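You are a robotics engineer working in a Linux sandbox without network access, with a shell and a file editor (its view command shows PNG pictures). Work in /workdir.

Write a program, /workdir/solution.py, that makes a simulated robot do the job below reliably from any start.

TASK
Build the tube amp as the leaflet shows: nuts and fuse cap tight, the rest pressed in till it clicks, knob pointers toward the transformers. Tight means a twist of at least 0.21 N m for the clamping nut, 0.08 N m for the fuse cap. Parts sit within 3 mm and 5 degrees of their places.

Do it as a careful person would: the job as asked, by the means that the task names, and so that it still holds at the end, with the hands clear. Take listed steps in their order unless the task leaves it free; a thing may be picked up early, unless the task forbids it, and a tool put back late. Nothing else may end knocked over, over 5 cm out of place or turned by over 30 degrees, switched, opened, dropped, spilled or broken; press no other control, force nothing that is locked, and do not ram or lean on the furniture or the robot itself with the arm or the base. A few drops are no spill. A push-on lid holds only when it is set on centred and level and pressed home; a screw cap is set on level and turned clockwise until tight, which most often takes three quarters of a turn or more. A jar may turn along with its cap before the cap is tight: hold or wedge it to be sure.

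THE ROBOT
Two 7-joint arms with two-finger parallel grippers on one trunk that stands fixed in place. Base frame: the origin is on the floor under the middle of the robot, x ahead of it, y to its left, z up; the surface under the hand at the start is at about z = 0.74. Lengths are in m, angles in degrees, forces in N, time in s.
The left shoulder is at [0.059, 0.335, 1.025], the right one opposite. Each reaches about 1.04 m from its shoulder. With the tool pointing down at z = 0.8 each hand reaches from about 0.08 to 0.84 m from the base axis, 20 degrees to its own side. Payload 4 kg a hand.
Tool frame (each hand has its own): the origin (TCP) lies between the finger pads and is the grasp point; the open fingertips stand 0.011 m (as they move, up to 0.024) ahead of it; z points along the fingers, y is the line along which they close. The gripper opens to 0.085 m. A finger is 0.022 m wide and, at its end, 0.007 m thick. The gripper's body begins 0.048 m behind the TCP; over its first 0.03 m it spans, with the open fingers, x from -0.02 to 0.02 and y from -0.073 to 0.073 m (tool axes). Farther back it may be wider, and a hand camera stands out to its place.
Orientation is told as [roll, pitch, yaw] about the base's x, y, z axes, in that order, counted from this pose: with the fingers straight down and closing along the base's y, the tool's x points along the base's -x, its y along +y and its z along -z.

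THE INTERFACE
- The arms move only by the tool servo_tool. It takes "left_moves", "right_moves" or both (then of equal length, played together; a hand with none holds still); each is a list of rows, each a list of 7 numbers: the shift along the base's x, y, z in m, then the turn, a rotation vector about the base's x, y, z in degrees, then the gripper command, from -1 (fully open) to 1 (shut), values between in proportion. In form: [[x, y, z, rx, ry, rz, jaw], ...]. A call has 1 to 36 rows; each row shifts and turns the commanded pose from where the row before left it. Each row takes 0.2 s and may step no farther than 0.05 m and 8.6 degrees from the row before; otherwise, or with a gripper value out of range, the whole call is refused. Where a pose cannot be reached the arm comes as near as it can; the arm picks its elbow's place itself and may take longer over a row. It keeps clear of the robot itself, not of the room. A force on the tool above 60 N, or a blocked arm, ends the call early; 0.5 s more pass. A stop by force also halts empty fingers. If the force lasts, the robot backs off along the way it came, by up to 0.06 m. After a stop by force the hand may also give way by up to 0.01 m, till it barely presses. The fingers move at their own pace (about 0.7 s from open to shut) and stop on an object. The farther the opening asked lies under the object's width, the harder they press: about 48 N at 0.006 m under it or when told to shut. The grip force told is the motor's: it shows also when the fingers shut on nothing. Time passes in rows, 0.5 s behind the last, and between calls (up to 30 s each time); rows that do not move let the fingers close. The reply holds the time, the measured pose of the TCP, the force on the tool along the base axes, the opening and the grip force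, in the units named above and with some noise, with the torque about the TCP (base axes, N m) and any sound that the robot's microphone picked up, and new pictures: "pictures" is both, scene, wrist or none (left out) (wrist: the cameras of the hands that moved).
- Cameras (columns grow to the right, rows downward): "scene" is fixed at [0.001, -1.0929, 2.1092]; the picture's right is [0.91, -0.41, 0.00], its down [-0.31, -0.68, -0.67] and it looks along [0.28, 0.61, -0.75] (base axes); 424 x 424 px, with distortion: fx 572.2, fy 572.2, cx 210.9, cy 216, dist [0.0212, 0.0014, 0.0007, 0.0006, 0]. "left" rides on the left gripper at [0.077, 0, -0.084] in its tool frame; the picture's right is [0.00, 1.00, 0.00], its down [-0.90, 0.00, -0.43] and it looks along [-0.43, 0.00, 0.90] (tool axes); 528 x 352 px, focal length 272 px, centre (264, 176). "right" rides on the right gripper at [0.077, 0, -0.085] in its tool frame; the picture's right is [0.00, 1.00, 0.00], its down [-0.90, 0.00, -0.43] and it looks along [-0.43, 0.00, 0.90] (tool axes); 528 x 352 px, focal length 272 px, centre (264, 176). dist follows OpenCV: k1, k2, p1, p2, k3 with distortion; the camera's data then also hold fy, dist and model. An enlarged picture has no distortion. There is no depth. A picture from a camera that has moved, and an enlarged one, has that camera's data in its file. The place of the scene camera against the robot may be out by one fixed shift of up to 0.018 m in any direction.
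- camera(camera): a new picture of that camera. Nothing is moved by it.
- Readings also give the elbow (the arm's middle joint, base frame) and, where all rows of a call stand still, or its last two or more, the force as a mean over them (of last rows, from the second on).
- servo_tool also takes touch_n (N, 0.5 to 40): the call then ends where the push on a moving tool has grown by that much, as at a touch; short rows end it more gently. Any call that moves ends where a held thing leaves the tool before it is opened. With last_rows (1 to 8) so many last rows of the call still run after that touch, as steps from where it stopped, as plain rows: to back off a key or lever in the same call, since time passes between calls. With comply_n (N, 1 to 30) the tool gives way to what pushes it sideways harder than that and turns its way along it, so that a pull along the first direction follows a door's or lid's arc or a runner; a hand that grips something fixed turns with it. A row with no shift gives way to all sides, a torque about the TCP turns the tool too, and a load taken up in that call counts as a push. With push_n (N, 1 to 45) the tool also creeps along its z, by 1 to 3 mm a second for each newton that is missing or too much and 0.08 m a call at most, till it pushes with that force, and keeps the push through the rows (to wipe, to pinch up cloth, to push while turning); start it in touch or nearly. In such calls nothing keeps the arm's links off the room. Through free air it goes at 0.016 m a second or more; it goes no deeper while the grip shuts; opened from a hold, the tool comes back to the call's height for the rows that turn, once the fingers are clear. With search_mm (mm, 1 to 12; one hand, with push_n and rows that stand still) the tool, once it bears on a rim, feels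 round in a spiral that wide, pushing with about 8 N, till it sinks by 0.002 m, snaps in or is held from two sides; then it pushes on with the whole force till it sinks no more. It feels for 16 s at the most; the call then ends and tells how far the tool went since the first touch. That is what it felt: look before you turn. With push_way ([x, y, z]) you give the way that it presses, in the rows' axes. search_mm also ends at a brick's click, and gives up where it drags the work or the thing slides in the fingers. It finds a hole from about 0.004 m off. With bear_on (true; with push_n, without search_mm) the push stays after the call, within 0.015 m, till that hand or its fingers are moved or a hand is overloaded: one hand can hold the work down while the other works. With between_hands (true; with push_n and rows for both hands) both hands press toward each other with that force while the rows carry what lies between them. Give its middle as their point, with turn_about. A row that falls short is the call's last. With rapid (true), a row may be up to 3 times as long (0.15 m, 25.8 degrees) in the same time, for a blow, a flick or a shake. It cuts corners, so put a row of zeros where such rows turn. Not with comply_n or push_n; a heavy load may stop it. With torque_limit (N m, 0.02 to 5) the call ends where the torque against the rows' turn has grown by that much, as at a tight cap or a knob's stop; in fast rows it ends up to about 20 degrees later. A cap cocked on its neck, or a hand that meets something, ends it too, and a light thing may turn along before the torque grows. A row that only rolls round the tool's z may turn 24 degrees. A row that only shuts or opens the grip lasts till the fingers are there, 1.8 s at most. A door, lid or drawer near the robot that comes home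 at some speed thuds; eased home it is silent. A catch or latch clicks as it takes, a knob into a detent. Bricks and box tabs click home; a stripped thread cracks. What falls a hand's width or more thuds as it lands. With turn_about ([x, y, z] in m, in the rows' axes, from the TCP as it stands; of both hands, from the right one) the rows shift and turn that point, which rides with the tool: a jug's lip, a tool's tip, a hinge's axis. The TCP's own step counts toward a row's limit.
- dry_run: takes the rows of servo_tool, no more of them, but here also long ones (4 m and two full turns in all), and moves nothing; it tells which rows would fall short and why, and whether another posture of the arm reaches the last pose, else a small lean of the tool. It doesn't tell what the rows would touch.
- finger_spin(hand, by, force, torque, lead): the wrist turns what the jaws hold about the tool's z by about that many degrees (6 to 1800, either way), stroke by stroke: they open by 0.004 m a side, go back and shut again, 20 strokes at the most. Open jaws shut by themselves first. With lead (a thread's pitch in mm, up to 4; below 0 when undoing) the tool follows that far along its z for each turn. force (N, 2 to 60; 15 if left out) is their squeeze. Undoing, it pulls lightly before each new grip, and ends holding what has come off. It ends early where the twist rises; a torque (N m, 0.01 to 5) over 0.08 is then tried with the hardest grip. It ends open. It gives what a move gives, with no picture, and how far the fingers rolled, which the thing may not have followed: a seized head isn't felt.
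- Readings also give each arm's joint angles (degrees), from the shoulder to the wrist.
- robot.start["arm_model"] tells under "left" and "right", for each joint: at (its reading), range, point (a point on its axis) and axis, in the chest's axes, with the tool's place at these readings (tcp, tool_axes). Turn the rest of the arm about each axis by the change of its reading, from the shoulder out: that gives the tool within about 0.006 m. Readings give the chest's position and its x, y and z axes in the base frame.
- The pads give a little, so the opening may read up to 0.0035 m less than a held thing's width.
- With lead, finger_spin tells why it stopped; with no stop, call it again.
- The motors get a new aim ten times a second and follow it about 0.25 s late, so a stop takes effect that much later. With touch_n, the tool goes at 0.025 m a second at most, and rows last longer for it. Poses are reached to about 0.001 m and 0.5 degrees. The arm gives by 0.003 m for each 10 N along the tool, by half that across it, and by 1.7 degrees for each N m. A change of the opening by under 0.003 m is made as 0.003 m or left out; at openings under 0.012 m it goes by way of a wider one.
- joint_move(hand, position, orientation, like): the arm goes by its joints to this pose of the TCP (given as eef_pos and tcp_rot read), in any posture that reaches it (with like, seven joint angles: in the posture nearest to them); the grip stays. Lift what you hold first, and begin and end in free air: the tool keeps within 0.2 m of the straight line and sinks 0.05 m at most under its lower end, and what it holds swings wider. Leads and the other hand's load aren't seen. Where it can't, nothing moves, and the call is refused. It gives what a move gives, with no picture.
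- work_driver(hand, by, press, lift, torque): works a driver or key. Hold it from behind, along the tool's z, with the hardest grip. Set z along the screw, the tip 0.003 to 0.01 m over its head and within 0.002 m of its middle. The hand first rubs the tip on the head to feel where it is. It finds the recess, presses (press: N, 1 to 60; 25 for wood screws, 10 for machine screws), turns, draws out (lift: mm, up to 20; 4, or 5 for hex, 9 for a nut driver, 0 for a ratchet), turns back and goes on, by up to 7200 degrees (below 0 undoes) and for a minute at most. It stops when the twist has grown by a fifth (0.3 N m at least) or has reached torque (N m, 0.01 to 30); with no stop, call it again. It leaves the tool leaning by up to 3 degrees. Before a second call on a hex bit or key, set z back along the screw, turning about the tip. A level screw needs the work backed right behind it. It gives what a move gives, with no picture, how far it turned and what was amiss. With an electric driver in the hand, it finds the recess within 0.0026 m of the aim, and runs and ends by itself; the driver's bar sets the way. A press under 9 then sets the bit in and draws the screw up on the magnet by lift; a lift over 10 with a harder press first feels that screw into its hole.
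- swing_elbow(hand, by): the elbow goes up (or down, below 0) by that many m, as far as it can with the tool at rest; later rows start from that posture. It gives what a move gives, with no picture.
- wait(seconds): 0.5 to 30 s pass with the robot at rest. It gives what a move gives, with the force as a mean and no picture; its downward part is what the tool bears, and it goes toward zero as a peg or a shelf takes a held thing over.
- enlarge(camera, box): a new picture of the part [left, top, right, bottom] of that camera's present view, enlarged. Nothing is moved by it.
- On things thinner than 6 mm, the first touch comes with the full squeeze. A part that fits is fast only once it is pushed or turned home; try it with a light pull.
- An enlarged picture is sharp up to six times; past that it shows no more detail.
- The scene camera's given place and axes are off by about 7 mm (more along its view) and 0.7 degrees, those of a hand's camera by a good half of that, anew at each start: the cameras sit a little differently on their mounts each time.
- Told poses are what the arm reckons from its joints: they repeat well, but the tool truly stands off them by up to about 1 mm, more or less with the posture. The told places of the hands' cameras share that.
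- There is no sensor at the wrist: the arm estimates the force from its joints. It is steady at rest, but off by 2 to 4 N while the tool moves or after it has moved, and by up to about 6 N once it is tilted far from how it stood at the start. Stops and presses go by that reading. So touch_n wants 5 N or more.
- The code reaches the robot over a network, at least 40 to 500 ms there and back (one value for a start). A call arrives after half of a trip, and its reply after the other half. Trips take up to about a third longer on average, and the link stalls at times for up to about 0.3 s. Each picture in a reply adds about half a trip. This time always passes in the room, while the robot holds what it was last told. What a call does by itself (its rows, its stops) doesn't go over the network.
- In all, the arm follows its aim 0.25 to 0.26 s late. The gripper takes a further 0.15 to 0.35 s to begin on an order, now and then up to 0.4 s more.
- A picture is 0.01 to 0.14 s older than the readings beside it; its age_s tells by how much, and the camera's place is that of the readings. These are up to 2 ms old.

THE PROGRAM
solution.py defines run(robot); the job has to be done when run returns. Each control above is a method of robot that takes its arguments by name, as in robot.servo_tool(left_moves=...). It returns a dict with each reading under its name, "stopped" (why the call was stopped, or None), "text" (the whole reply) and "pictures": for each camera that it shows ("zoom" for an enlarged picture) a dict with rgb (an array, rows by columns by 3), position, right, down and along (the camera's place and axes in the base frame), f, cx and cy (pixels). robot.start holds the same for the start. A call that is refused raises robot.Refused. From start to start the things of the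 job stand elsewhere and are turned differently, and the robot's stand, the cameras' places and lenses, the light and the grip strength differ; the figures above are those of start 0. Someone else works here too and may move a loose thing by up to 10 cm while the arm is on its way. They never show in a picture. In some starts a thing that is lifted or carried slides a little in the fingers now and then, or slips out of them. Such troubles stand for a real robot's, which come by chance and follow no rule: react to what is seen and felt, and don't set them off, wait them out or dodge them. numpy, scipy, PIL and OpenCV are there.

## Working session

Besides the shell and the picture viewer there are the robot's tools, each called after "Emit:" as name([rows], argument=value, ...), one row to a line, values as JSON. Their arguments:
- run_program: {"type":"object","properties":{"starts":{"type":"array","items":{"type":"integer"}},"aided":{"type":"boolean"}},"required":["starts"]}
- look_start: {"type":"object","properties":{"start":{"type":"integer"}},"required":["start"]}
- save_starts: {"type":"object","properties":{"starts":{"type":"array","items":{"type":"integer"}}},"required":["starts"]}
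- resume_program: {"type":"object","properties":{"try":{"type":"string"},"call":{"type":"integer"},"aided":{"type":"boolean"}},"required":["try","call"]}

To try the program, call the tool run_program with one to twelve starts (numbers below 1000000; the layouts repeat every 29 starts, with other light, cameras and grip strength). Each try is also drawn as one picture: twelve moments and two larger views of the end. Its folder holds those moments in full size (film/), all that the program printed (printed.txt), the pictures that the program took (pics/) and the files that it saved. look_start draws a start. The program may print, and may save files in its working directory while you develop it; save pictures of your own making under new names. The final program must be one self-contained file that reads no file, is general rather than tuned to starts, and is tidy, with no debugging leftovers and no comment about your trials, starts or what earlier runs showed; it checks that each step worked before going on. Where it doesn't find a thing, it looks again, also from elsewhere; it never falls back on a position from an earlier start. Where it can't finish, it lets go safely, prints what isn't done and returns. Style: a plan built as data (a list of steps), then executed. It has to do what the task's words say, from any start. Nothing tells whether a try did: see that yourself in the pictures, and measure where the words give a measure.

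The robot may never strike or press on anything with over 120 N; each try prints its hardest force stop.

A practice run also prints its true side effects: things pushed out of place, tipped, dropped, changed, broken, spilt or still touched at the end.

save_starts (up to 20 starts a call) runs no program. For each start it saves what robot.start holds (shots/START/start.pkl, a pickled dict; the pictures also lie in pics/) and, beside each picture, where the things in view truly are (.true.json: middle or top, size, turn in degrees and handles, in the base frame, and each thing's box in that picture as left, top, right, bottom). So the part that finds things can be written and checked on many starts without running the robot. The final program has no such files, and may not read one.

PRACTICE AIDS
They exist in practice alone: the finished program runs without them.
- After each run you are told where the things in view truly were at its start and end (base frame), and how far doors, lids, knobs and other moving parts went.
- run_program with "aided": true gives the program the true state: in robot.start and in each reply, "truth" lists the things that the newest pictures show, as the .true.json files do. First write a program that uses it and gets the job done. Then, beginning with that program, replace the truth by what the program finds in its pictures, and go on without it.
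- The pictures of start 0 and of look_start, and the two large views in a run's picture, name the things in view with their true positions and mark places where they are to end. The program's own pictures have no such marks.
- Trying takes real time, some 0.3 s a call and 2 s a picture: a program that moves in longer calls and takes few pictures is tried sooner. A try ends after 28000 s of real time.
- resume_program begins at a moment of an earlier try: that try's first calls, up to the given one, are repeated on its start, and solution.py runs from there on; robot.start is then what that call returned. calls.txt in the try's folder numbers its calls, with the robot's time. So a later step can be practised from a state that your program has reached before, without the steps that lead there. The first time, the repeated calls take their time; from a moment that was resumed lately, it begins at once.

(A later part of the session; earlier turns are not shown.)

```bash
cd /workdir && cat src/80_planner.py
```

```text
# ---------------------------------------------------------------- choosing grasps

RELEASE = 8 * MM                # how much wider than the part the fingers open to let go
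DETOUR = 5                      # the cost of handling a part once more

# How far the tool may lean from the part's axis, by where the part is to go, and at what cost.
SEAT_LEANS = {0: 0, 15: 2.2, 30: 2.9, 45: 4, 60: 5.6}
LINK_LEANS = {**SEAT_LEANS, 35: 3.2, 40: 3.6, 52: 4.7}
STANDING_LEANS = {0: 0, 15: 0.1, 30: 0.3, 45: 0.6, 60: 1}
LYING_LEANS = {30: 2.3, 45: 0, 60: 0, 75: 0, 90: 0, 110: 0, 135: 0, 150: 2.3}


def backed(tool, distance):
    return tool.shifted(-distance * tool.z)


@dataclass(eq=False)
class Hold:
    """A way to have a part in the fingers; without a width, a way to touch it with them shut."""
    tool: Pose              # in the part's frame
    width: float
    cost: float


@dataclass
class Move:
    """One handling of a part."""
    part: Part
    arm: Arm
    hold: Hold
    opening: float          # on the way to the grasp
    posture: np.ndarray     # at the start of that way
    goal: Pose              # of the part
    cost: float             # with all that has to follow
    final: bool = False


@functools.lru_cache(maxsize=None)
def pinches(kind, lean, face):
    """Where the pads can take a part by faces this wide (mm), the best first.

    Gives the height on its axis, its depth between the pads, a cost, and a number that like ones share.
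    """
    low, high = kind.waist
    sine, cosine = np.sin(np.radians(lean)), np.cos(np.radians(lean))
    grid = np.mgrid[low - 8:high + 9, -8:16] if lean else np.mgrid[high:high + 0.5, 4:26]
    height, depth = grid.reshape(2, -1, 1)
    across, along = np.mgrid[-face / 2:face / 2:5j if face else 1j, low + 0.25:high:0.5].reshape(2, -1)
    back = depth + (along - height) * cosine + across * sine
    touched = (abs((along - height) * sine - across * cosine) < 10.5) & (back > 0.7) & (back < 30)
    length, shares = touched.mean(1) * (high - low), touched / (touched.sum(1)[:, None] + 1e-9)
    off_middle = shares @ along - (low + high) / 2
    cost = (np.maximum(0, min(18, high - low) - length) / 5) ** 2 + abs(off_middle * sine) / 30
    cost += abs((shares * back).sum(1) - 11) / 10
    order = [k for k in cost.argsort() if length[k] >= 4]
    family = depth[order, 0] // 3 * 100 + np.rint(off_middle[order] / (1 if face else 9))
    return height[order, 0] * MM, depth[order, 0] * MM, cost[order], family


def side_holds(part, leans, foot=-np.inf):
    """The ways to take a part by its sides, with the fingers above the height foot on its axis."""
    kind, up = part.kind, part.pose.R.T @ Z
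    if kind is LINK:
        rolls = [(90 * k, kind.widths[k % 2], kind.widths[1 - k % 2]) for k in range(4)]
    else:
        rolls = [(np.degrees(np.arctan2(up[1], up[0])) + roll, kind.widths[0], 0)
                 for roll in range(0, 360, 15)]
    floor = (kind.skin[:, :3] @ up).min()
    for (roll, width, face), lean in itertools.product(rolls, {*leans, *(-lean for lean in leans)}):
        attitude = turn(Z, roll) @ turn(Y, lean) @ DOWN
        skew, tilt = np.degrees([np.arcsin(abs(attitude[:, 1] @ up) * 0.9999),
                                 np.arccos(-attitude[:, 2] @ up * 0.9999)])
        if tilt > 63 or skew > (47 if lean == 0 else 32):
            continue
        heights, depths, costs, families = pinches(kind, abs(lean), face)
        tips = np.outer(heights, Z) + np.outer(depths, attitude[:, 2])
        extent = attitude[:, :2] * [PAD_HALF_WIDTH, (width / 2 + 7) * MM]
        room = np.minimum(tips @ up - abs(up @ extent).sum() - floor,
                          tips[:, 2] - abs(Z @ extent).sum() - foot)
        clear = np.flatnonzero(room > 0.9 * MM)
        for k in clear[np.unique(families[clear], return_index=True)[1]]:
            cost = costs[k] + leans[abs(lean)] + (tilt / 60) ** 2 + (skew / 25) ** 2 * (lean != 0)
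            yield Hold(Pose(tips[k] - attitude[:, 2] * fingertip(width * MM), attitude), width * MM, cost)


def end_holds(part):
    """The ways to take a lying part by its two ends."""
    kind, up = part.kind, part.pose.R.T @ Z
    length, floor = kind.top - kind.bottom, (kind.skin[:, :3] @ up).min()
    if length > FULL_OPENING - 0.015 or abs(up[2]) > 0.4:
        return
    if kind is LINK:
        ways = [way for way in (X, Y, -X, -Y) if way @ up > 0.7]
    else:
        ways = [turn(Z, roll) @ unit(up * [1, 1, 0]) for roll in range(-30, 31, 5)]
    for way, side in itertools.product(ways, (-1, 1)):
        attitude = axes(-way, side * np.cross(way, Z))
        depth = min(-floor - 1.5 * MM - PAD_HALF_WIDTH * abs(attitude[:, 0] @ up), 8 * MM)
        yield Hold(Pose(way * (fingertip(length) - depth), attitude), length, 3 + angle(way, up) / 30)


class Planner:
    """Finds the next move of a loose part on its way to its seat.

    To look ahead, it asks a planner for the part as it would lie then; absent are the parts that
    would no longer be in their places.
    """

    def __init__(self, bench, part, step, absent=(), known=None):
        self.bench, self.part, self.step, self.absent = bench, part, step, (*absent, part)
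        self.kind = part.kind
        self.known = {} if known is None else known
        self.tries = 0

    def cached(self, function, *inputs):
        """The result of a method that does not depend on where the part lies."""
        key = (function.__name__, *((np.round(x.p, 4).tobytes(), (np.round(x.R, 2) + 0).tobytes())
                                    if isinstance(x, Pose) else x for x in inputs))
            self.known[key] = function(*inputs)

    def scene(self):
        """The obstacles that stand fast, and all of them."""
        return self.bench.obstacles(self.bench.loose), self.bench.obstacles(self.absent)

    def crowding(self, tool, width, opening):
        """A cost for how little room the hand has; it may brush a loose part, but nothing else."""
        fixed, obstacles = self.cached(self.scene)
        spheres = np.array([carried(hand_balls(round(gap, 3)), tool) for gap in (width, opening)])
        if clearance(fixed, spheres, 2 * MM).min() < 0.7 * MM:
            return np.inf
        gap = clearance(obstacles, spheres[1] + [0, 0, 4 * MM, 0], 5 * MM)
        gap = min(gap, clearance(obstacles, spheres[1], 2 * MM) + 3 * MM)
        return ((5 * MM - gap) / (2 * MM)) ** 2 + self.bench.bad_luck(tool) if gap > -4 * MM else np.inf

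    def way_in(self, tool, width):
        """The best opening on the way to a grasp, with its cost."""
        own = carried(hand_balls(round(width + 0.01, 3)), self.part.pose.inverse() @ tool)
        if clearance(solids(self.kind.body), own[own[:, 3] > 7 * MM]) < 3 * MM:
            return np.inf, None
        options = []
        for spare, cost in ((12 * MM, 0), (6 * MM, 1.5)):
            options.append((cost + self.cached(self.crowding, tool, width, width + spare), width + spare))
            if options[0][0] < 1.5:
                break
        return min(options)

    def pick_postures(self, tool, arm):
        tools = [backed(tool, APPROACH), tool, tool.shifted(LIFT * Z)]
        return self.bench.postures(arm, tools, self.cached(self.bench.room, arm))

    def place_postures(self, tool, arm, rise):
        tools = [tool.shifted(rise * Z), tool, backed(tool, RETREAT)]
        return self.bench.postures(arm, tools, self.cached(self.bench.room, arm))

    def reaching(self, arm, grasp):
        """An arm's best posture for a grasp, with its cost."""
        active = arm is self.bench.active
        options = self.cached(self.pick_postures, grasp, arm)
        posture, effort = self.bench.nearest(options, arm.joints if active else PARKED)
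        return posture, effort + 1.5 * (not active)

    def placing(self, arm, hold, goals, start, bound=np.inf, ways=0):
        """The best of the goals for a held part: its cost and the part's pose."""
        best, least = (bound, None), DETOUR + 2 if ways else 0
        for extra, goal in goals:
            extra += least
            if extra + 0.5 >= best[0] or best[1] and self.tries > 100:
                continue
            tool, rise = goal @ hold.tool, self.bench.rise(self.kind, goal)
            options = self.cached(self.place_postures, arm.linkage.rounded(tool), arm, rise)
            cost = extra + self.bench.nearest(options, start)[1]
            if cost < best[0]:
                cost += self.cached(self.crowding, tool, hold.width, hold.width + RELEASE)
            if cost < best[0] and ways:
                alike = goal if self.kind is LINK else Pose(goal.p, axes(goal.z))
                cost += max(self.cached(self.to_go, alike, ways) - least, 0)
            if cost < best[0] and len(self.place_postures(tool, arm, rise)[0]):
                best = cost, goal
        return best

    def to_go(self, pose, ways):
        """What it costs to bring the part from pose to its seat, by the first so many ways."""
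        self.tries += 5
        planner = Planner(self.bench, Part(self.kind, pose), self.step, self.absent, self.known)
        move = planner.next_move(ways)
        return DETOUR + move.cost if move else np.inf

    def best_move(self, holds, goals_for, bound, ways=0):
        """The best move that takes the part to one of goals_for(hold), if one costs less than bound."""
        best, self.tries, least = None, 0, 1 + (DETOUR + 2) * (ways > 0)
        for hold in sorted(holds, key=lambda hold: hold.cost):
            if hold.cost + least > bound or best and self.tries > 60:
                break
            grasp = self.part.pose @ hold.tool
            for arm in self.bench.arms:
                posture, effort = self.reaching(arm, grasp)
                if hold.cost + effort + least < bound:
                    crowded, opening = self.way_in(grasp, hold.width)
                    cost = hold.cost + effort + crowded
                    if cost + least < bound:
                        self.tries += 1
                        rest, goal = self.placing(arm, hold, goals_for(hold), posture, bound - cost, ways)
                        if goal:
                            best = Move(self.part, arm, hold, opening, posture, goal, cost + rest)
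                            bound = best.cost
        return best

    def foot(self):
        """How far down the upright part's axis the fingers may reach."""
        return max(self.kind.bottom, (self.kind.waist[0] - 4.5) * MM)

    def seats(self, hold):
        """The poses in which the part may be left in its socket."""
        seat, symmetry = self.bench.frame @ self.step.seat, self.kind.symmetry
        roll = np.degrees(np.arctan2(-hold.tool.R[0, 1], hold.tool.R[1, 1]))
        spins = np.arange(0, 360, 360 / symmetry) if symmetry else np.arange(0, 360, 15) - roll
        return [(2 * slack, seat @ Pose(slack * MM * Z, turn(Z, spin)))
                for slack in {0, self.step.slack} for spin in spins]

    def spots(self):
        """Free places on the mat, each with a cost."""
        bench, reach = self.bench, self.kind.body.reach
        grid = bench.frame.outer(np.mgrid[-0.145:0.09:0.015, -0.31:0.32:0.015, -0.04:0:1].reshape(3, -1).T)
        things = Group([(bench.fixtures(), Pose())]
                       + [(part.kind.body, part.pose) for part in bench.loose if part not in self.absent])
        gaps = things.distance(grid, reach + 0.035) - reach
        costs = (0.035 - gaps) * 60 + 2 * np.linalg.norm(grid - self.part.pose.p, axis=1)
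        costs += 3 * abs(grid[:, 1]) + np.where(gaps < 0.004, np.inf, 0)
        for arm in bench.arms:
            costs += np.maximum(0.32 - np.linalg.norm((grid - arm.linkage.shoulder)[:, :2], axis=1), 0) * 40
        found = []
        while len(found) < 7 and costs.min() < np.inf:
            best = grid[costs.argmin()]
            found.append((costs.min(), best + Z * (bench.frame.p[2] + MAT_LEVEL - best[2])))
            costs[np.linalg.norm(grid - best, axis=1) < 0.11] = np.inf
        return found

    def rests(self, up, ahead):
        """Poses on free places of the mat, with this direction of the part's frame upward."""
        height = -(self.kind.skin[:, :3] @ up).min()
        attitudes = [turn(Z, yaw) @ axes(up, ahead).T for yaw in range(0, 360, 30)]
        return [(cost, Pose(spot + Z * height, attitude))
                for cost, spot in self.cached(self.spots) for attitude in attitudes]

    def standing(self, hold):
        return self.rests(Z, hold.tool.R[:, 1] + hold.tool.R[:, 0] * 1e-3)

    def lying(self, hold):
        _, closing, down = hold.tool.R.T
        up = np.cross(closing, Z) if abs(closing[2]) < 0.5 else down * [1, 1, 0]
        return self.rests(unit(up if up @ down < 0 else -up), Z)

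    def resting_place(self, arm):
        """Where an arm can set down the part as it holds it."""
        hold = Hold(arm.load.pose.inverse(), arm.load_width, 0)
        ways = [self.lying, self.standing] if self.kind in SLENDER else [self.standing, self.lying]
        for way in ways:
            if goal := self.placing(arm, hold, way(hold), arm.joints)[1]:
                return goal
        raise Trouble("there is no place to set it down")

    def seat(self, bound):
        leans = {0: 0} if self.step.action == "screw" else LINK_LEANS if self.kind is LINK else SEAT_LEANS
        holds = side_holds(self.part, leans, self.foot() - self.step.slack * MM)
        move = self.best_move(holds, self.seats, bound)
        return move and replace(move, final=True)

    def stand_up(self, bound, ways=1):
        holds = side_holds(self.part, STANDING_LEANS, self.foot())
        return None if self.kind is LINK else self.best_move(holds, self.standing, bound, ways)

    def lay_down(self, bound, ways=2):
        holds = [*side_holds(self.part, LYING_LEANS), *end_holds(self.part)]
        return self.best_move(holds, self.lying, bound, ways)

    def roll(self, bound):
        """Rolls a round part away from what it lies against, under the shut fingertips."""
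        pose, best = self.part.pose, None
        if self.kind is LINK or abs(pose.z[2]) > 0.15:
            return None
        top = pose.outer(np.mean(self.kind.waist) * MM * Z) + Z * self.kind.widths[0] / 2 * MM
        across = unit(np.cross(Z, pose.z))
        tilts = [np.eye(3)] + [turn(axis, tilt) for axis in (pose.z, across) for tilt in (-40, -20, 20, 40)]
        for shift in np.outer([11, -11, 15, -15, 8, -8], across * MM):
            rolled = carried(self.kind.skin, pose.shifted(shift + 4 * MM * Z))
            if clearance(self.cached(self.scene)[1], rolled) < 0.5 * MM:
                continue
            for tilt, side, arm in itertools.product(tilts, (-1, 1), self.bench.arms):
                attitude = tilt @ axes(-Z, side * shift)
                lowest = Z * fingertip(0) - np.sign(attitude[2].round(1)) * [PAD_HALF_WIDTH, 7 * MM, 0]
                tool = Pose(top - shift / 2 - attitude @ lowest, attitude)
                posture, cost = self.reaching(arm, tool)
                if cost + 2 * DETOUR < bound:
                    cost += max(self.crowding(tool.shifted(k * shift), 0, 0) for k in (0, 2))
                if cost + 2 * DETOUR < bound:
                    cost += angle(tool.z, -Z) / 15 + self.cached(self.to_go, pose.shifted(shift), 3)
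                    if cost < bound:
                        hold = Hold(pose.inverse() @ tool, 0, 0)
                        best, bound = Move(self.part, arm, hold, 0, posture, pose.shifted(shift), cost), cost
        return best

    def make_room(self, bound):
        """Puts a part aside that lies too near to this one."""
        skin = carried(self.kind.skin, self.part.pose)
        gaps = {other: clearance(Group([(other.kind.body, other.pose)]), skin)
                for other in self.bench.loose if other not in self.absent}
        near = sorted((other for other in gaps if gaps[other] < 0.015), key=gaps.get)
        freed = near and Planner(self.bench, self.part, self.step, near).next_move(4, bound - DETOUR)
        for other in near if freed else []:
            planner, spare = Planner(self.bench, other, None), bound - DETOUR - freed.cost
            lies_well = other.kind in SLENDER and abs(other.pose.z[2]) < 0.7
            move = (planner.lay_down if lies_well else planner.stand_up)(spare, ways=0)
            if move:
                return replace(move, cost=move.cost + DETOUR + freed.cost)
        return None

    def next_move(self, ways=5, bound=70):
        """The first move of the cheapest series; each way may be followed by those before it."""
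        best = None
        for way, good_enough, limit in [(self.seat, 0, 30), (self.stand_up, 11, 45), (self.lay_down, 19, 60),
                                        (self.roll, 22, 70), (self.make_room, 16, 70)][:ways]:
            if bound > good_enough:
                best = way(min(bound, limit)) or best
                bound = best.cost if best else bound
        return best
```

```bash
cd /workdir && cat src/90_job.py tools/mock.py
```

```text
# ---------------------------------------------------------------- handling the parts

ATTEMPTS = 10                               # handlings for one step, detours included
LIGHT_PUSH, GRIP_PUSH = 11, 35              # in N, with the part in the fingers
TOP_PUSHES = [48, 53, 53]                   # in N, with the fingertips on its top


class Builder:
    """Carries out the steps of the plan."""

    def __init__(self, robot):
        self.bench = Bench(robot)
        self.lookout = Lookout(self.bench)
        self.held = None        # the kind of part that ought to be in the fingers
        self.focus = None       # where the part for the present step was last

    def prepare(self):
        self.lookout.find_chassis()
        for arm in self.bench.arms:
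            self.lookout.calibrate(arm)
        self.lookout.find_leaflet()
        for _ in range(2):
            if max(map(self.bench.missing, KINDS)) > 0:
                self.lookout.survey_bench()

    def choose(self, step):
        """The next move for a step, planned on a close look at a part for it; None if there is none."""
        bench, stuck = self.bench, []
        for _ in range(5):
            parts = [part for part in bench.loose
                     if part.kind is step.kind and not any(overlap(part, other) for other in stuck)]
            if not parts:
                self.lookout.seek(step.kind)
                stuck = []
                continue
            if self.focus is None:
                self.focus = max(parts, key=lambda part: part.trust).pose.p
            known = min(parts, key=lambda part: np.linalg.norm(part.pose.p - self.focus))
            part = self.lookout.inspect(known)
            if part is None:
                self.lookout.seek(step.kind, known.pose.p)
            elif move := Planner(bench, part, step).next_move():
                return move
            else:
                stuck.append(part)
        return None

    def approach(self, move):
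        """Brings the hand before a part and looks once more; gives the tool pose at the part."""
        arm, part = move.arm, move.part
        self.bench.travel(arm, [backed(part.pose @ move.hold.tool, APPROACH)], move.posture)
        arm.grip(move.opening)
        self.lookout.confirm(part, arm.photo(part.pose.p, 0.11))
        return part.pose @ move.hold.tool

    def roll(self, move):
        arm, shift = move.arm, move.goal.p - move.part.pose.p
        touch = self.approach(move)
        with self.bench.trying(touch):
            arm.slide(touch.shifted(8 * MM * Z), 0.01, rest=3)
            arm.lower(touch)
            arm.slide(Pose(arm.tool.p - 3 * MM * Z, touch.R), rest=2)
            arm.slide(arm.aim.shifted(2 * shift), 2 * MM, rest=5)
            move.part.pose = move.goal
            arm.slide(arm.aim.shifted(0.01 * Z), 1.5 * MM)
            arm.slide(touch.shifted(LIFT * Z))

    def pick(self, move):
        arm, part, hold = move.arm, move.part, move.hold
        grasp = self.approach(move)
        with self.bench.trying(grasp):
            arm.slide(backed(grasp, 0.04), rest=2)
            if not arm.slide(grasp, rest=3, touch_n=10):
                arm.slide(backed(grasp, APPROACH), 0.01)
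                raise Trouble("the fingers met something on their way")
            missed = grasp.inner(arm.tool.p) * [1, 0, 1]
            arm.grip(0)
            arm.rest()
            if not -4.5 * MM < arm.opening - hold.width < 2.5 * MM:
                arm.grip(max(move.opening, arm.opening + 6 * MM))
                arm.slide(backed(grasp, APPROACH), 0.01)
                raise Trouble("the fingers did not close on it")
            self.bench.loose.remove(part)
            arm.load, arm.load_width = Part(part.kind, hold.tool.inverse().shifted(-missed)), arm.opening
            self.held = part.kind
            arm.slide(grasp.shifted(0.02 * Z), 0.007)
            arm.slide(grasp.shifted(LIFT * Z))

    def bring(self, arm, goal):
        tool, rise = arm.carrying(goal), self.bench.rise(arm.load.kind, goal)
        self.bench.travel(arm, [tool.shifted(rise * Z), tool, backed(tool, RETREAT)])

    def let_go(self, arm, pose):
        """Leaves the held part at that pose."""
        part = Part(self.held, pose, trust=1, support=0.5)
        self.bench.loose.append(part)
        self.held = arm.load = None
        arm.grip(arm.load_width + RELEASE + 0.5 * MM)
        arm.rest()
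        arm.slide(backed(arm.aim, RETREAT), 0.01)
        return part

    def put_down(self, arm, goal):
        self.bring(arm, goal)
        arm.rest()
        if self.lookout.check_load(arm):
            arm.slide(arm.carrying(goal).shifted(0.012 * Z), rest=3)
        arm.lower(arm.carrying(goal), 1 * MM)
        self.let_go(arm, arm.tool @ arm.load.pose)

    def line_up(self, arm, step, spin):
        """Holds the part just over its socket; gives its seat as this arm sees it."""
        clear = (max(step.rim, step.peak) - step.height) * MM * Z
        planned = arm.carrying(self.bench.frame @ step.seat @ spin)
        arm.slide(planned.shifted(clear + 0.015 * Z), 0.012, rest=4)
        if not self.lookout.check_load(arm):
            raise Trouble("it cannot be made out in the fingers")
        seat = self.lookout.check_chassis(arm, step) @ step.seat @ spin
        tool = arm.carrying(seat)
        hand = carried(hand_balls(round(arm.opening + RELEASE, 3)), tool.shifted(step.slack * MM * Z))
        swung = np.linalg.norm(turn_vector(tool.R @ planned.R.T))
        if swung > 20 or clearance(self.bench.fixtures(), hand) < -1.5 * MM:
            raise Trouble("it has shifted too far in the fingers")
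        arm.slide(tool.shifted(clear + 3 * MM * Z), 0.005, rest=4)
        return seat

    def insert(self, arm, step, goal):
        """Lowers the held part into its socket, as far as the fingers can push it; gives the seat."""
        self.bring(arm, goal)
        for _ in range(2):
            seat = self.line_up(arm, step, Pose(R=self.bench.frame.R.T @ goal.R))
            home = arm.carrying(seat).p[2]
            caught = home + (step.rim - step.height - (1 if step.action == "screw" else 2)) * MM
            arm.lower(arm.carrying(seat))
            if arm.tool.p[2] > caught:
                arm.press(LIGHT_PUSH, caught - 2 * MM)
            if arm.tool.p[2] > caught:
                arm.search()
            if arm.tool.p[2] <= caught:
                break
        else:
            raise Trouble("it does not go into its place")
        if step.action == "press" and not step.slack and not self.all_clicked(1):
            arm.press(GRIP_PUSH, home - 2 * MM)
        elif step.action == "lay" and arm.tool.p[2] > home + 1.5 * MM:
            arm.press(LIGHT_PUSH, home)
        return seat

    @staticmethod
    def tighten(arm, step, seat):
        """Screws the held part down, with some torque to spare; tells whether it got tight."""
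        home, arm.load = arm.carrying(seat), None
        for spare in [1.5] * 5 + [1.2] * 2:
            if arm.screw(step.torque * spare):
                return True
            arm.slide(home.shifted(max(arm.tool.p[2] - home.p[2], 0) * Z), rest=2)
        return False

    def all_clicked(self, more):
        """Whether the mounted parts, and so many more, were heard to click home and not to pop out."""
        mounted = sum(part.kind in PRESSED for part in self.bench.mounted)
        return self.bench.heard("snap") - self.bench.heard("pop") >= mounted + more

    def press_top(self, part, pushes):
        """Presses on a part's top with the shut fingertips, till all parts have clicked."""
        bench, options = self.bench, []
        top, obstacles = part.pose.outer((part.kind.top + fingertip(0)) * Z), bench.obstacles()
        for arm, yaw in itertools.product(bench.arms, range(0, 360, 30)):
            tool = Pose(top, turn(Z, yaw) @ DOWN)
            tools = [tool.shifted(0.03 * Z), tool]
            start = arm.joints if arm is bench.active else PARKED
            posture, cost = bench.nearest(bench.postures(arm, tools, bench.room(arm)), start)
            gap = min(clearance(obstacles, carried(arm.balls(), tools[0])),
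                      clearance(obstacles, carried(hand_balls(0), tool.shifted(5 * MM * Z))))
            if posture is not None and gap > 4 * MM:
                options.append((cost + 2 * (arm is not bench.active), arm, tools, posture))
        if not options:
            return
        _, arm, (above, tool), posture = min(options, key=first)
        bench.travel(arm, [above, tool], posture)
        arm.grip(0)
        for force in pushes:
            arm.slide(tool.shifted(0.012 * Z), rest=3)
            arm.lower(tool)
            with contextlib.suppress(Trouble):
                arm.press(force, tool.p[2] - 5 * MM)
            if self.all_clicked(1):
                break
        arm.slide(above)

    def click_home(self, part):
        """Presses a part home, and any others again if one was heard to pop out."""
        bench = self.bench
        self.press_top(part, TOP_PUSHES)
        for other in sorted(bench.mounted, key=lambda other: np.linalg.norm(other.pose.p - part.pose.p)):
            if other.kind in PRESSED and bench.heard("pop") and not self.all_clicked(1):
                self.press_top(other, TOP_PUSHES[:1])
        if not self.all_clicked(1):
            raise Trouble("it does not click")

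    def mount(self, arm, step, goal):
        bench = self.bench
        with bench.trying(arm.carrying(goal)):
            seat = self.insert(arm, step, goal)
            tight = step.action == "screw" and self.tighten(arm, step, seat)
            part = self.let_go(arm, seat)
            if step.action == "screw" and not tight:
                raise Trouble("it does not get tight")
            if step.action != "press":
                self.lookout.check_seat(arm, part, 2.5 * MM)
            elif step.kind is KNOB or not self.all_clicked(1):
                self.lookout.check_seat(arm, part, (step.rim - step.height + 1) * MM)
        if step.action == "press" and not self.all_clicked(1):
            self.click_home(part)
        bench.loose.remove(part)
        bench.mounted.append(part)

    def clear_hand(self, step):
        """Gets the working hand out into the open, and empty."""
        bench, arm, room = self.bench, self.bench.active, 8 * MM
        if arm.load:
            with contextlib.suppress(Trouble):
                arm.rest()
        if self.held and not arm.load:
            below = Pose(np.append(arm.tool.p[:2], bench.frame.p[2] + PART_LEVEL))
            seat = bench.frame @ step.seat
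            fallen = seat if np.linalg.norm((seat.p - below.p)[:2]) < 0.03 else below
            bench.loose.append(Part(self.held, fallen, trust=1, support=0.5))
            self.held, self.focus, room = None, fallen.p, 0.025
        if clearance(bench.obstacles(), carried(arm.balls(), arm.tool)) < room:
            arm.slide(arm.tool.shifted(LIFT * Z), 0.01)
        if arm.load:
            goal = Planner(bench, Part(self.held, arm.tool @ arm.load.pose), step).resting_place(arm)
            self.focus = goal.p
            self.put_down(arm, goal)

    def do(self, step):
        """Mounts one part, by as many handlings as that takes."""
        self.bench.failed, self.focus = [], None
        for _ in range(ATTEMPTS):
            try:
                self.clear_hand(step)
                move = self.choose(step)
                if move is None:
                    break
                if not move.hold.width:
                    self.roll(move)
                    continue
                self.pick(move)
                if move.part.kind is step.kind:
                    self.focus = move.goal.p
                if move.final:
                    return self.mount(move.arm, step, move.goal)
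                self.put_down(move.arm, move.goal)
            except Trouble as trouble:
                print(f"The {step.kind.name}: {trouble}.")
        raise Trouble(f"the {step.kind.name} could not be mounted")

    def leave(self, step):
        """Sets down whatever is still held, and takes both hands away."""
        bench = self.bench
        with contextlib.suppress(Trouble):
            if bench.active:
                self.clear_hand(step)
        for arm in bench.arms:
            with contextlib.suppress(Trouble):
                if arm.load:
                    arm.lower(arm.tool, 0.25)
                    self.let_go(arm, arm.tool @ arm.load.pose)
                bench.park(arm)


def run(robot):
    builder, steps = Builder(robot), list(PLAN)
    try:
        builder.prepare()
        while steps:
            builder.do(steps[0])
            steps.pop(0)
    except Trouble as trouble:
        print(f"Stopped, as {trouble}. Not mounted: {', '.join(step.kind.name for step in steps)}.")
    else:
        print("The amp is built.")
    builder.leave(steps[0] if steps else PLAN[-1])
"""mock.py layouts [fault rate] [seed]: job logic and routes against an ideal robot"""
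from plantest import *
import sol,traceback
class World:
    class Refused(Exception): pass
    def __init__(s,path,rate,seed):
        s.start=dict(pickle.load(open('/workdir/shots/0/start.pkl','rb')));s.r=dict(s.start);s.rate=rate;s.rng=np.random.default_rng(seed)
        s.parts=[Part(KEY[o['k']],o['pose']) for o in L[path]];s.rng.shuffle(s.parts);s.held=None;s.latched=set();s.t=0;s.n=0;s.out=[]
    def fault(s,k=1): return s.rng.random()<s.rate*k
    def set(s,h,tool,q=None,text='',stopped=None):
        arm=s.b.arms[h=='right'];s.n+=1
        if q is None:
            F=arm.linkage.postures(tool)
            if F is None: s.out.append('UNREACH');q=arm.joints
            else: q=F[abs(F-arm.joints).sum(1).argmin()]
        s.r.update({h+'_eef_pos':tool.p,h+'_tcp_rot':Rotation.from_matrix(tool.R@DOWN).as_euler('xyz',degrees=True),h+'_joint angles':q,'text':text,'stopped':stopped})
        if s.held and s.held[2]==h: s.held[0].pose=tool@s.held[1]
        return s.r
    def throw(s,p):
        for _ in range(500):
            up=Z if p.kind not in SLENDER and s.rng.random()<.6 else X
            q=s.b.frame.inner(p.pose.p)+s.rng.uniform(-.1,.1,3)*(1+_/100);q[2]=MAT_LEVEL-(p.kind.skin[:,:3]@up).min()
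            pose=s.b.frame@Pose(q,turn(Z,s.rng.uniform(0,360))@axes(up,Y).T)
            G=Group([(s.b.fixtures(),Pose())]+[(o.kind.body,o.pose) for o in s.parts if o is not p])
            if -.19<q[0]<.13 and abs(q[1])<.36 and clearance(G,carried(p.kind.skin,pose))>.002: p.pose=pose;s.out.append(f'<{(q[:2]*1e3).round()}>');return
    def joint_move(s,hand,position,orientation,like):
        if s.fault(.05): raise s.Refused('no')
        s.t+=.7+abs(like-s.r[hand+'_joint angles']*np.ones(7)).max()/19
        r=s.set(hand,Pose(position,Rotation.from_euler('xyz',orientation,degrees=True).as_matrix()@DOWN),np.array(like))
        if s.held and s.fault(.4): s.throw(s.held[0]);s.held=None;r[hand+'_width']=0;r['stopped']='left the tool'
        return r
    def servo_tool(s,left_moves=None,right_moves=None,**o):
        h='left' if left_moves else 'right';rows=np.array(left_moves or right_moves);arm=s.b.arms[h=='right'];tool=arm.tool;s.t+=.2*len(rows)+.6
        G=Group([(s.b.obstacles(s.b.loose),Pose())]);worst=1
        for r in rows:
            tool=Pose(tool.p+r[:3],cv2.Rodrigues(np.radians(r[3:6]))[0]@tool.R)
            if 'touch_n' not in o: worst=min(worst,clearance(G,carried(hand_balls(round(arm.opening,3)),tool)))
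        if worst<-.001: s.out.append(f'HIT{worst*1e3:.0f}@{sys._getframe(3).f_code.co_name}')
        w=(1-rows[-1,6])/2*FULL_OPENING
        if s.held and w>.003: s.held=None
        if w<.001 and not s.held and arm.opening>.003 and s.grasp and np.linalg.norm(s.grasp[0].pose.p-s.grasp[1].part.pose.p)<.005:
            s.held=(s.grasp[0],tool.inverse()@s.grasp[0].pose,h,s.grasp[1].hold.width);s.grasp=None
        s.r[h+'_width']=s.held[3]-.0007 if s.held else w
        return s.set(h,tool)
    def wait(s,seconds): s.r.update(text='',stopped=None);s.t+=1;return s.r
    def finger_spin(s,hand,**k): s.held=None;s.r.update(text='',stopped='rose to the torque' if s.rng.random()<.6 else None);s.t+=50;return s.r
    def enlarge(s,camera,box):
        e=s.b.arms[camera=='right'].tool@CAMERA;k=528/(box[2]-box[0]);s.pics+=1
        return dict(text='',pictures=dict(zoom=dict(rgb=np.zeros((352,528,3),np.uint8),f=272*k,cx=(264-box[0])*k,cy=(176-box[1])*k,position=e.p,right=e.R[:,0],down=e.R[:,1],along=e.z)))
def run(path,rate,seed):
    W=World(path,rate,seed);B=Builder(W);b=W.b=B.bench;W.grasp=None;W.pics=0
    b.frame=CAL[path][0];b.leaflet=LEAF[path];b.active=b.arms[0]
    for a in b.arms: a.chassis=b.frame
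    def study(pictures):
        fx=b.fixtures();vis=lambda p:[q for q in pictures if Lookout.in_view(p,q,fx)]
        new=[Part(p.kind,p.pose,W.rng.uniform(.6,1),.6,9,vis(p)) for p in W.parts if vis(p) and all(np.linalg.norm(p.pose.p-m.pose.p)>.006 or m.kind is not p.kind for m in b.mounted)]
        b.loose=[p for p in b.loose if len(vis(p))<2 and not any(overlap(p,n) for n in new)]+new
    B.lookout.study=study
    def fit_part(kind,guess,*a,**k):
        c=[p for p in W.parts if p.kind is kind and np.linalg.norm(p.pose.p-guess.p)<.008]
        return Fit(c[0].pose,.6,100,0) if c else Fit(guess.shifted(.01*X),.1,100,0)
    sol.fit_part=fit_part;sol.fit_solid=lambda solid,pose,*a,**k:Fit(pose,.6,100,0)
    def lower(arm,goal,beyond=0): arm.slide(goal,touch_n=7)
    def press(arm,force,floor):
        if force>30 and W.rng.random()<(.3 if force<40 else .9): arm.sounds.append('snap')
    Arm.lower,Arm.press=lower,press
    ap=B.approach
    def approach(m):
        W.out.append(f"{'' if m.part.kind is step.kind else '('+m.part.kind.name+')'}{m.arm.side[0]}{lean(m)}{'F' if m.final else 'S' if m.goal.z[2]>.9 else 'L'}{m.cost:.0f}")
        r=ap(m);p=min((p for p in W.parts if p.kind is m.part.kind),key=lambda p:np.linalg.norm(p.pose.p-m.part.pose.p));W.grasp=p,m
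        if not m.hold.width: p.pose=m.goal;W.grasp=None
        if W.fault(): W.throw(p)
        return r
    B.approach=approach;sol.print=lambda x:W.out.append('{'+x.split(': ')[1][:34]+'}')
    t0=time.time();B.lookout.survey_bench();res=[f'missing {[k.name for k in KINDS if b.missing(k)]}']*any(map(b.missing,KINDS))
    for i,step in enumerate(PLAN):
        W.out=[];t1=time.time()
        try: B.do(step)
        except Trouble: W.out.append('FAILED');B.leave(step)
        if len(W.out)>2 or any(o[0] in '{FHU' for o in W.out) or time.time()-t1>20: res.append(f'{i}:{step.kind.name.split()[-1]} '+' '.join(W.out)+f' [{time.time()-t1:.0f}s]')
    B.leave(step);print(stno(path),f'{time.time()-t0:.0f}s t{W.t:.0f} n{W.n} p{W.pics}',' | '.join(res),flush=True)
if __name__=='__main__':
    for n in sys.argv[1].split(','): run([p for p in CAL if stno(p)==int(n)][0],float((sys.argv+[0])[2]),int((sys.argv+[0,0])[3])*100+int(n))
```

```bash
cd /workdir && cat src/75_lookout.py src/60_finding.py
```

```text
# ---------------------------------------------------------------- looking

SIGHT = unit(CAMERA.R @ [0, -0.15, 1])      # a line of sight that is well clear of the fingers
PART_LEVEL = -0.036                         # where the middle of a loose part mostly lies
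CLOSE_UP = [0.23, 0.29]                     # distances for a close look, the better one first


def viewpoint(target, distance, yaw, pitch):
    """The tool pose at which the camera looks at target."""
    attitude = turn(Z, yaw) @ turn(Y, pitch) @ DOWN
    return Pose(target - attitude @ (CAMERA.p + SIGHT * distance), attitude)


def likeness(eye, target, pictures):
    """How many of the pictures saw target from about the same direction as eye."""
    return sum(np.exp(-(angle(eye - target, p.eye.p - target) / 18) ** 2) for p in pictures)


class Lookout:
    """Keeps the bench's knowledge up to date with the hand cameras."""

    def __init__(self, bench):
        self.bench, self.spotter = bench, Spotter()
        self.surveyed = []

    def stand_by(self, target, distances, before, arms=None, part=None, end_on=False):
        """Takes an arm to where its camera sees target, or the part there, from a new side."""
        bench, options = self.bench, []
        obstacles, fixtures = bench.obstacles(), bench.fixtures()
        marks = part.pose.outer(part.kind.skin[:, :3]) if part else target[None] + 0.005 * Z
        marks = marks[marks[:, 2] > target[2]]
        for arm in arms or bench.arms:
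            room = bench.room(arm)
            across = max(0, (bench.frame.p[1] - target[1]) * arm.sign - 0.03)
            start = arm.joints if arm is bench.active else PARKED
            for distance, yaw, pitch in itertools.product(distances, range(0, 360, 30), (0, -18, 25)):
                tool = viewpoint(target, distance, yaw, pitch)
                eye = tool.outer(CAMERA.p)
                cost = 4 * likeness(eye, target, before) + 6 * fixtures.hides(marks, eye).mean()
                cost += 15 * (distance - distances[0]) + 15 * across + (arm is not bench.active)
                if end_on:
                    cost += 8 * max(0, 0.5 - abs(unit(eye - target) @ part.pose.z))
                options.append((cost + bench.bad_luck(tool), arm, tool, room, start))
        ranked = []
        for cost, arm, tool, room, start in sorted(options, key=first):
            if len(ranked) > 3 and cost > min(map(first, ranked)):
                break
            if clearance(obstacles, carried(arm.balls(), tool)) > 0.02:
                posture, effort = bench.nearest(bench.postures(arm, [tool], room), start)
                if posture is not None:
                    ranked.append((cost + effort, arm, tool, posture))
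        for _, arm, tool, posture in sorted(ranked, key=first)[:3]:
            with contextlib.suppress(Refusal):
                bench.travel(arm, [tool], posture)
                arm.rest()
                return arm
        raise Refusal("there is no place to look from")

    def spot_chassis(self, arm):
        """Looks for the chassis from where the arm stands; its pose, or None."""
        for x, y in itertools.product((0.46, 0.6), (0, -0.13, 0.13)):
            target = np.array([x, y, self.bench.frame.p[2]])
            if not arm.sees(target):
                continue
            for sighting in self.spotter.sightings(arm.photo(target, 0.2)):
                if sighting.label is not MIDDLE_OCTAL:
                    continue
                middle = meeting_point([sighting], target[2] + 5 * MM) - 5 * MM * Z
                pictures = [arm.photo(), arm.photo(middle, 0.2)]
                guess = Pose(middle, axes(Z, common_axis([sighting]))) @ MIDDLE_OCTAL.inverse()
                fits = [fit_chassis(guess @ Pose(R=turn(Z, yaw)), pictures, [5, 5, 5, 0.5, 0.5, 4], 0.012)
                        for yaw in (-12, -6, 0, 6, 12)]
                best = max(fits, key=lambda fit: fit.support)
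                if best.support > 0.35:
                    return level(best.pose)
        return None

    def find_chassis(self):
        bench, before = self.bench, []
        frame = self.spot_chassis(bench.arms[0]) or self.spot_chassis(bench.arms[1])
        while frame is None and len(before) < 5:
            arm = self.stand_by(np.array([0.52, 0, 0.8]), [0.36], before, bench.arms[1:])
            before.append(arm.photo())
            frame = self.spot_chassis(arm)
        if frame is None:
            raise Trouble("the chassis is not to be seen")
        bench.frame = frame

    def calibrate(self, arm):
        """Finds how the arm's camera sits, from views of the chassis in several attitudes."""
        bench, views = self.bench, []
        for yaw, pitch in ((10, -20), (90, 30), (180, 35), (190, -10), (265, 25), (50, 0), (140, 0)):
            if len(views) == 5:
                break
            try:
                bench.travel(arm, [viewpoint(bench.frame.p, 0.27, yaw * arm.sign, pitch)])
            except Refusal:
                continue
            arm.rest()
            pictures = [arm.photo(), arm.photo(bench.frame.p, 0.19)]
            fit = fit_chassis(bench.frame, pictures, [5, 5, 5, 0.5, 0.5, 1], 0.01)
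            if fit.support > 0.4:
                views.append((pictures[0].told, fit.pose))
        if len(views) < 3:
            raise Trouble(f"the {arm.side} camera cannot be calibrated")
        arm.mount, arm.chassis = solve_mount(views)
        bench.frame = arm.chassis.toward(bench.other(arm).chassis or arm.chassis, 0.5)

    def find_leaflet(self):
        bench, pictures = self.bench, []
        for y in (-0.13, 0.13, -0.2, 0.2):
            target = bench.frame.outer([0.19, y, -0.02])
            pictures.append(self.stand_by(target, [0.36, 0.42], pictures).photo())
            fit = fit_leaflet(bench.frame, pictures) if len(pictures) % 2 == 0 else None
            if fit and fit.support > 0.35:
                bench.leaflet = fit.pose
                return

    def survey(self, targets, before=()):
        """Looks at each target from two sides and takes in what lies there."""
        bench, taken = self.bench, [[] for _ in targets]
        fixtures = bench.fixtures()
        for target, own in zip(targets, taken):
            for _ in range(2):
                if len(own) >= 2:
                    break
                earlier = own + [p for p in before if np.allclose(p.target, target)]
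                try:
                    arm = self.stand_by(target, [0.3, 0.36], earlier)
                except Refusal:
                    break
                eye = arm.tool.outer(CAMERA.p)
                for spot, pictures in zip(targets, taken):
                    fresh = len(pictures) < 2 and likeness(eye, spot, pictures) < 0.5
                    open_view = angle(eye - spot, Z) < 38 and not fixtures.hides(spot[None], eye)[0]
                    if spot is target or fresh and open_view and arm.sees(spot, 0.075):
                        pictures.append(arm.photo(spot, 0.21))
        pictures = sum(taken, [])
        self.study(pictures)
        return pictures

    def survey_bench(self):
        """Looks all round the chassis; from the second time on, from other sides, and on top of it too."""
        bench = self.bench
        spots = [(x, y * bench.active.sign, PART_LEVEL if abs(x) > 0.1 or abs(y) > 0.2 else 0.02)
                 for k, y in enumerate((0.42, 0.28, 0.14, 0, -0.14, -0.28, -0.42))
                 for x in (-0.17, -0.05, 0.07, 0.18)[::(-1) ** k]]
        spots = [spot for spot in spots if spot[2] < 0 or self.surveyed]
        self.surveyed = self.survey(list(bench.frame.outer(spots)), self.surveyed)

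    def seek(self, kind, place=None):
        """If a part of this kind is missing, looks for it: round a place first, then everywhere."""
        bench = self.bench
        if place is not None and bench.missing(kind) > 0:
            middle = np.append(place[:2], bench.frame.p[2] + PART_LEVEL / 2)
            self.survey([middle + 0.09 * way for way in (X, Y, -X, -Y)])
        if bench.missing(kind) > 0:
            self.survey_bench()

    def study(self, pictures):
        """Brings the list of loose parts into line with these pictures."""
        bench = self.bench
        sightings = [s for picture in pictures for s in self.spotter.sightings(picture)
                     if all(s.miss(part.pose.p) > 0.01 for part in bench.mounted)]
        found = []
        for kind in KINDS:
            own = [s for s in sightings if s.label is kind]
            for same, point in gather(own, bench.frame.p[2] + PART_LEVEL):
                part = Part(kind, Pose(point, axes(common_axis(same))), sum(s.score for s in same))
                found.append((part, same))
        fixtures, fresh = bench.fixtures(), []
        for part, same in sorted(found, key=lambda entry: -entry[0].trust):
            rivals = [new for new, _ in fresh] + (bench.loose if len(same) == 1 else [])
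            if part.trust > 0.45 and not any(overlap(part, rival, same) for rival in rivals):
                fresh.append((part, same))
        kept = [old for old in bench.loose if not any(overlap(old, new) for new, _ in fresh)
                and sum(self.in_view(old, picture, fixtures) for picture in pictures) < 2]
        bench.loose = kept + [part for part, _ in fresh]
        for part, same in fresh:
            views = [s.picture for s in sorted(same, key=lambda s: -s.score)[:3]]
            fit = fit_part(part.kind, part.pose, views, self.around(part))
            part.pose, part.support, part.views = fit.pose, fit.support, views
            part.sureness = sum(s.way * s.score for s in same) @ fit.pose.z
            part.trust = min(part.trust, 1.5) * fit.support
        for part in sorted(bench.loose, key=lambda part: part.trust):
            surplus = part.trust < 0.45 and bench.missing(part.kind) < 0
            if surplus or part.support < 0.25 or fixtures.distance(part.pose.p) < -3.5 * MM:
                bench.loose.remove(part)

    @staticmethod
    def in_view(part, picture, fixtures):
        point = part.pose.p[None] + 0.005 * Z
        return picture.shows(point, 40)[0] and not fixtures.hides(point, picture.eye.p)[0]

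    def around(self, part):
        """What may hide a part from a camera."""
        near = [other for other in self.bench.loose
                if other is not part and np.linalg.norm(other.pose.p - part.pose.p) < 0.1]
        return Group([(self.bench.fixtures(), Pose())] + [(o.kind.body, o.pose) for o in near])

    def inspect(self, part):
        """Takes a close look at a part; gives it as it lies now, or None if it is gone."""
        bench, kind, pictures, arms = self.bench, part.kind, [], None
        while len(pictures) < 4:
            target, end_on = part.pose.p, kind is SHIELD or len(pictures) > 1
            arms = [self.stand_by(target, CLOSE_UP, pictures, arms, part, end_on)]
            pictures.append(arms[0].photo(target, 0.13))
            if len(pictures) < 2:
                continue
            self.study(pictures)
            near = [new for new in bench.loose if new.kind is kind and new.views[0] in pictures]
            if near:
                part = min(near, key=lambda new: np.linalg.norm(new.pose.p - target))
                sure = kind in REVERSIBLE or part.sureness > (5 if kind is SHIELD else 3)
                if len(part.views) > 1 and part.support > 0.3 and (sure or len(pictures) == 4):
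                    return part
            elif len(pictures) > 2:
                break
        bench.loose = [other for other in bench.loose if other is not part]
        fit = fit_part(kind, part.pose, pictures, self.around(part))
        part = Part(kind, fit.pose, fit.support, fit.support, views=pictures)
        if fit.support < 0.36 or any(overlap(part, other) for other in bench.loose):
            return None
        bench.loose.append(part)
        return part

    def confirm(self, part, picture):
        """Checks by one more picture that a part still lies there, and refines its pose."""
        around = self.around(part)
        own = [view for view in part.views if view.side == picture.side] or part.views
        fit = fit_part(part.kind, part.pose, own + [picture], around, rough=False)
        alone = fit_solid(part.kind.look, fit.pose, [picture], [0.4, 0.4, 0.4, 0.3, 0.3, 0.01],
                          1.2 * MM, around)
        if alone.support < 0.55 * part.support or np.linalg.norm(alone.pose.p - part.pose.p) > 3 * MM:
            raise Trouble(f"the {part.kind.name} is no longer where it was")
        part.pose = fit.pose

    @staticmethod
    def check_load(arm):
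        """Sees how the part sits in the fingers; tells whether that could be made out."""
        load = arm.load
        middle = arm.tool @ Pose(load.pose.p)
        pictures = [arm.photo(middle.p, 2 * load.kind.body.reach + 0.03)]
        solid = Group([(load.kind.look, Pose(R=load.pose.R))])
        unmoved = fit_solid(solid, middle, pictures, [0.3, 0.4, 0.3, 0.3, 0.5, 0.3], 1.2 * MM)

        def worth(fit):
            change = middle.inverse() @ fit.pose
            evidence = 0.1 + (fit.support - 0.1) * fit.points / max(unmoved.points, fit.points, 1)
            return evidence - 10 * np.linalg.norm(change.p) - 0.012 * angle(change.z, Z)

        best = max((fit_solid(solid, middle @ place(x, 0, z), pictures, [2, 0.3, 2, 0.3, 3, 0.3], 4 * MM)
                    for x, z in itertools.product(range(-12, 13, 4), repeat=2)), key=worth)
        if worth(best) > max(unmoved.support + 0.06, 0.22):
            best = fit_solid(solid, best.pose, pictures, [1, 0.1, 1, 0.1, 1, 0.1], 1.2 * MM)
        else:
            best = replace(unmoved, pose=middle)
        pose = best.pose @ Pose(R=load.pose.R)
        if load.kind is KNOB:
            fits = [fit_solid(solids(POINTER), guess, pictures, [0.3, 0.3, 0.3, 0.1, 0.1, 4], 1.5 * MM,
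                              Group([(KNOB.body, pose.shifted(-0.5 * MM * pose.z))]))
                    for guess in (pose, turn_to_pointer(pose, pictures))]
            pose = next((Pose(pose.p, fit.pose.R) for fit in fits if fit.support > 0.6), pose)
        load.pose = arm.tool.inverse() @ pose
        return best.support > 0.22

    def check_chassis(self, arm, step):
        """The chassis as this arm sees it near a socket, in its present posture."""
        picture = arm.photo(arm.chassis.outer(step.socket.p), 0.11)
        around = Group([(part.kind.body, part.pose) for part in self.bench.mounted]
                       + [(arm.load.kind.body, arm.tool @ arm.load.pose)])
        fit = fit_solid(CHASSIS, arm.chassis, [picture], [1, 1, 0.1, 0.01, 0.01, 0.02], 2 * MM,
                        around, wobble=0.01 * MM)
        return fit.pose if fit.support > 0.25 else arm.chassis

    def check_seat(self, arm, part, proud):
        """Makes sure that a part stands in its socket, rightly turned, and no higher than by proud."""
        seat, pictures = part.pose, []
        while len(pictures) < 4:
            if pictures or not arm.sees(seat.p, 0.01):
                self.stand_by(seat.p, CLOSE_UP, pictures, [arm], part)
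            else:
                arm.rest()
            pictures.append(arm.photo(seat.p, 0.13))
            if len(pictures) > 1:
                fit = fit_part(part.kind, seat.shifted(proud / 3 * Z), pictures, self.around(part))
                off = seat.inverse() @ fit.pose
                placed = np.linalg.norm(off.p[:2]) < 3 * MM and off.p[2] < proud and angle(off.z, Z) < 6
                if fit.support > 0.27 and placed and (part.kind is not KNOB or angle(off.R[:, 0], X) < 4.5):
                    return
        raise Trouble("it does not stand in its place")


def overlap(part, other, sightings=()):
    """Whether two findings must be of the same thing."""
    apart = np.linalg.norm(part.pose.p - other.pose.p)
    if len(sightings) == 1:
        apart = sightings[0].miss(other.pose.p)
    return apart < (0.018 if part.kind is other.kind else 0.01)
# ---------------------------------------------------------------- finding things

@dataclass(eq=False)
class Part:
    kind: Kind
    pose: Pose
    trust: float = 0.0      # how likely it is to be there
    support: float = 0.0    # how well its outline lies on edges in the views
    sureness: float = 0.0   # the evidence that it is not the other way round
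    views: list = field(default_factory=lambda: [None])


def level(pose):
    return Pose(pose.p, axes(Z, pose.R[:, 0]))


def fit_chassis(guess, pictures, spreads, reach):
    fit = fit_solid(CHASSIS, guess, pictures[:1], spreads, reach)
    return fit_solid(CHASSIS, fit.pose, pictures, [3, 3, 3, 1, 1, 1], 2 * MM, wobble=0.01 * MM)


def solve_mount(views):
    """From the told camera and the chassis as fitted in each view: the true mount and the chassis."""
    start = level(views[0][1])

    def misfit(x):
        chassis, mount = start.nudged(x[:6]), Pose().nudged(x[6:])
        seen = [told @ mount @ told.inverse() @ fitted for told, fitted in views]
        errors = [[*(pose.p - chassis.p) / MM, *turn_vector(pose.R @ chassis.R.T)] for pose in seen]
        scaled = np.array(errors) / [0.3, 0.3, 0.3, 0.12, 0.12, 0.06]
        return np.concatenate([scaled.ravel(), x[3:5] / 0.001, x[6:9] / 0.004, x[9:] / 0.006])

    x = least_squares(misfit, np.zeros(12), x_scale=1e-3, loss="soft_l1", f_scale=2).x
    return Pose().nudged(x[6:]), level(start.nudged(x[:6]))


def fit_leaflet(chassis, pictures):
    """Finds the leaflet behind the chassis by its white margins and dark drawings."""
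    paper = [(y, z) for y in (-204, -100, 0, 100, 204) for z in range(20, 190, 15)]
    paper += [(y, 11) for y in range(-200, 201, 20)]
    other = [(y + dy, z) for y in (-150, -50, 50, 150) for dy in (-20, 0, 20) for z in (55, 142)]
    other += [(y, z) for y in (-220, 220) for z in range(10, 100, 15)]
    other += [(y, -6) for y in range(-200, 201, 20)]
    marks = np.array([(0, y, z) for y, z in paper + other]) * MM @ LEAFLET_LEAN.T
    signs = np.repeat([1.0, -1.0], [len(paper), len(other)])
    feet = np.mgrid[0.13:0.23:0.006, -0.17:0.17:0.006, TABLE_LEVEL:0:1].reshape(3, -1).T
    guesses = []
    for yaw in range(-16, 17, 2):
        points = chassis.outer(feet[:, None] + marks @ turn(Z, yaw).T)
        scores = np.zeros(len(feet))
        for picture in pictures:
            white, seen = np.log(picture.colours(points, 2)[..., 2] + 30), picture.unmasked(points)
            white -= ((white * seen).sum(1) / (seen.sum(1) + 1e-6))[:, None]
            scores += np.clip(white, -0.4, 0.4) * seen @ signs
        guesses.append((scores.max(), chassis @ Pose(feet[scores.argmax()], turn(Z, yaw))))
    guesses = [pose for _, pose in sorted(guesses, key=lambda guess: -guess[0])[:3]]
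    guesses += [guesses[0] @ place(0, column) for column in (-100.5, 100.5)]
    sheet, around = Group([(LEAFLET_LINES, Pose(R=LEAFLET_LEAN))]), Group([(CHASSIS, chassis)])
    fits = [fit_solid(sheet, guess, pictures, [5, 5, 0.5, 0.05, 0.05, 1.5], 8 * MM, around)
            for guess in guesses]
    return max(fits, key=lambda fit: fit.support)


def turn_to_pointer(pose, pictures):
    """Turns a knob's frame so that its x axis runs along the white pointer."""
    spins = np.arange(0, 360, 4)
    stroke = np.outer(np.linspace(3, 10, 8) * MM, X) + Z * KNOB.top
    points = pose.outer(np.array([stroke @ turn(Z, spin).T for spin in spins]))
    white = np.zeros(len(spins))
    for picture in pictures:
        if angle(picture.eye.p - pose.p, pose.z) < 75:
            shade = np.log(picture.colours(points, 0).mean((1, 2)) + 10)
            white += (shade - np.median(shade)) * picture.unmasked(points).all(1)
    return pose @ Pose(R=turn(Z, spins[white.argmax()]))


def fit_part(kind, guess, pictures, around, rough=True):
    """Fits a part to pictures, from a rough guess or from a pose that was fitted before."""
    spin = 5 if kind.symmetry else 0.01
    if kind in REVERSIBLE and guess.z[2] < 0:
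        guess = guess @ Pose(R=DOWN)
    if rough:
        spins = range(0, 180, 30) if kind is LINK else [0]
        shape = KNOB.body if kind is KNOB else kind.look
        fits = [fit_solid(shape, guess @ Pose(R=turn(Z, start)), pictures,
                          [3, 3, 3, 9, 9, 12 if kind is LINK else 0.01], 5 * MM, around)
                for start in spins]
        guess = max(fits, key=lambda fit: fit.support).pose
    if kind is KNOB:
        guess = turn_to_pointer(guess, pictures)
    fit = fit_solid(kind.look, guess, pictures, [1, 1, 1, 3, 3, spin], 2 * MM, around)
    if angle(fit.pose.z, Z) < 3:
        upright = fit_solid(kind.look, level(fit.pose), pictures, [1, 1, 1, 0.01, 0.01, spin],
                            1.2 * MM, around)
        if upright.support > fit.support - 0.03:
            return upright
    return fit
```

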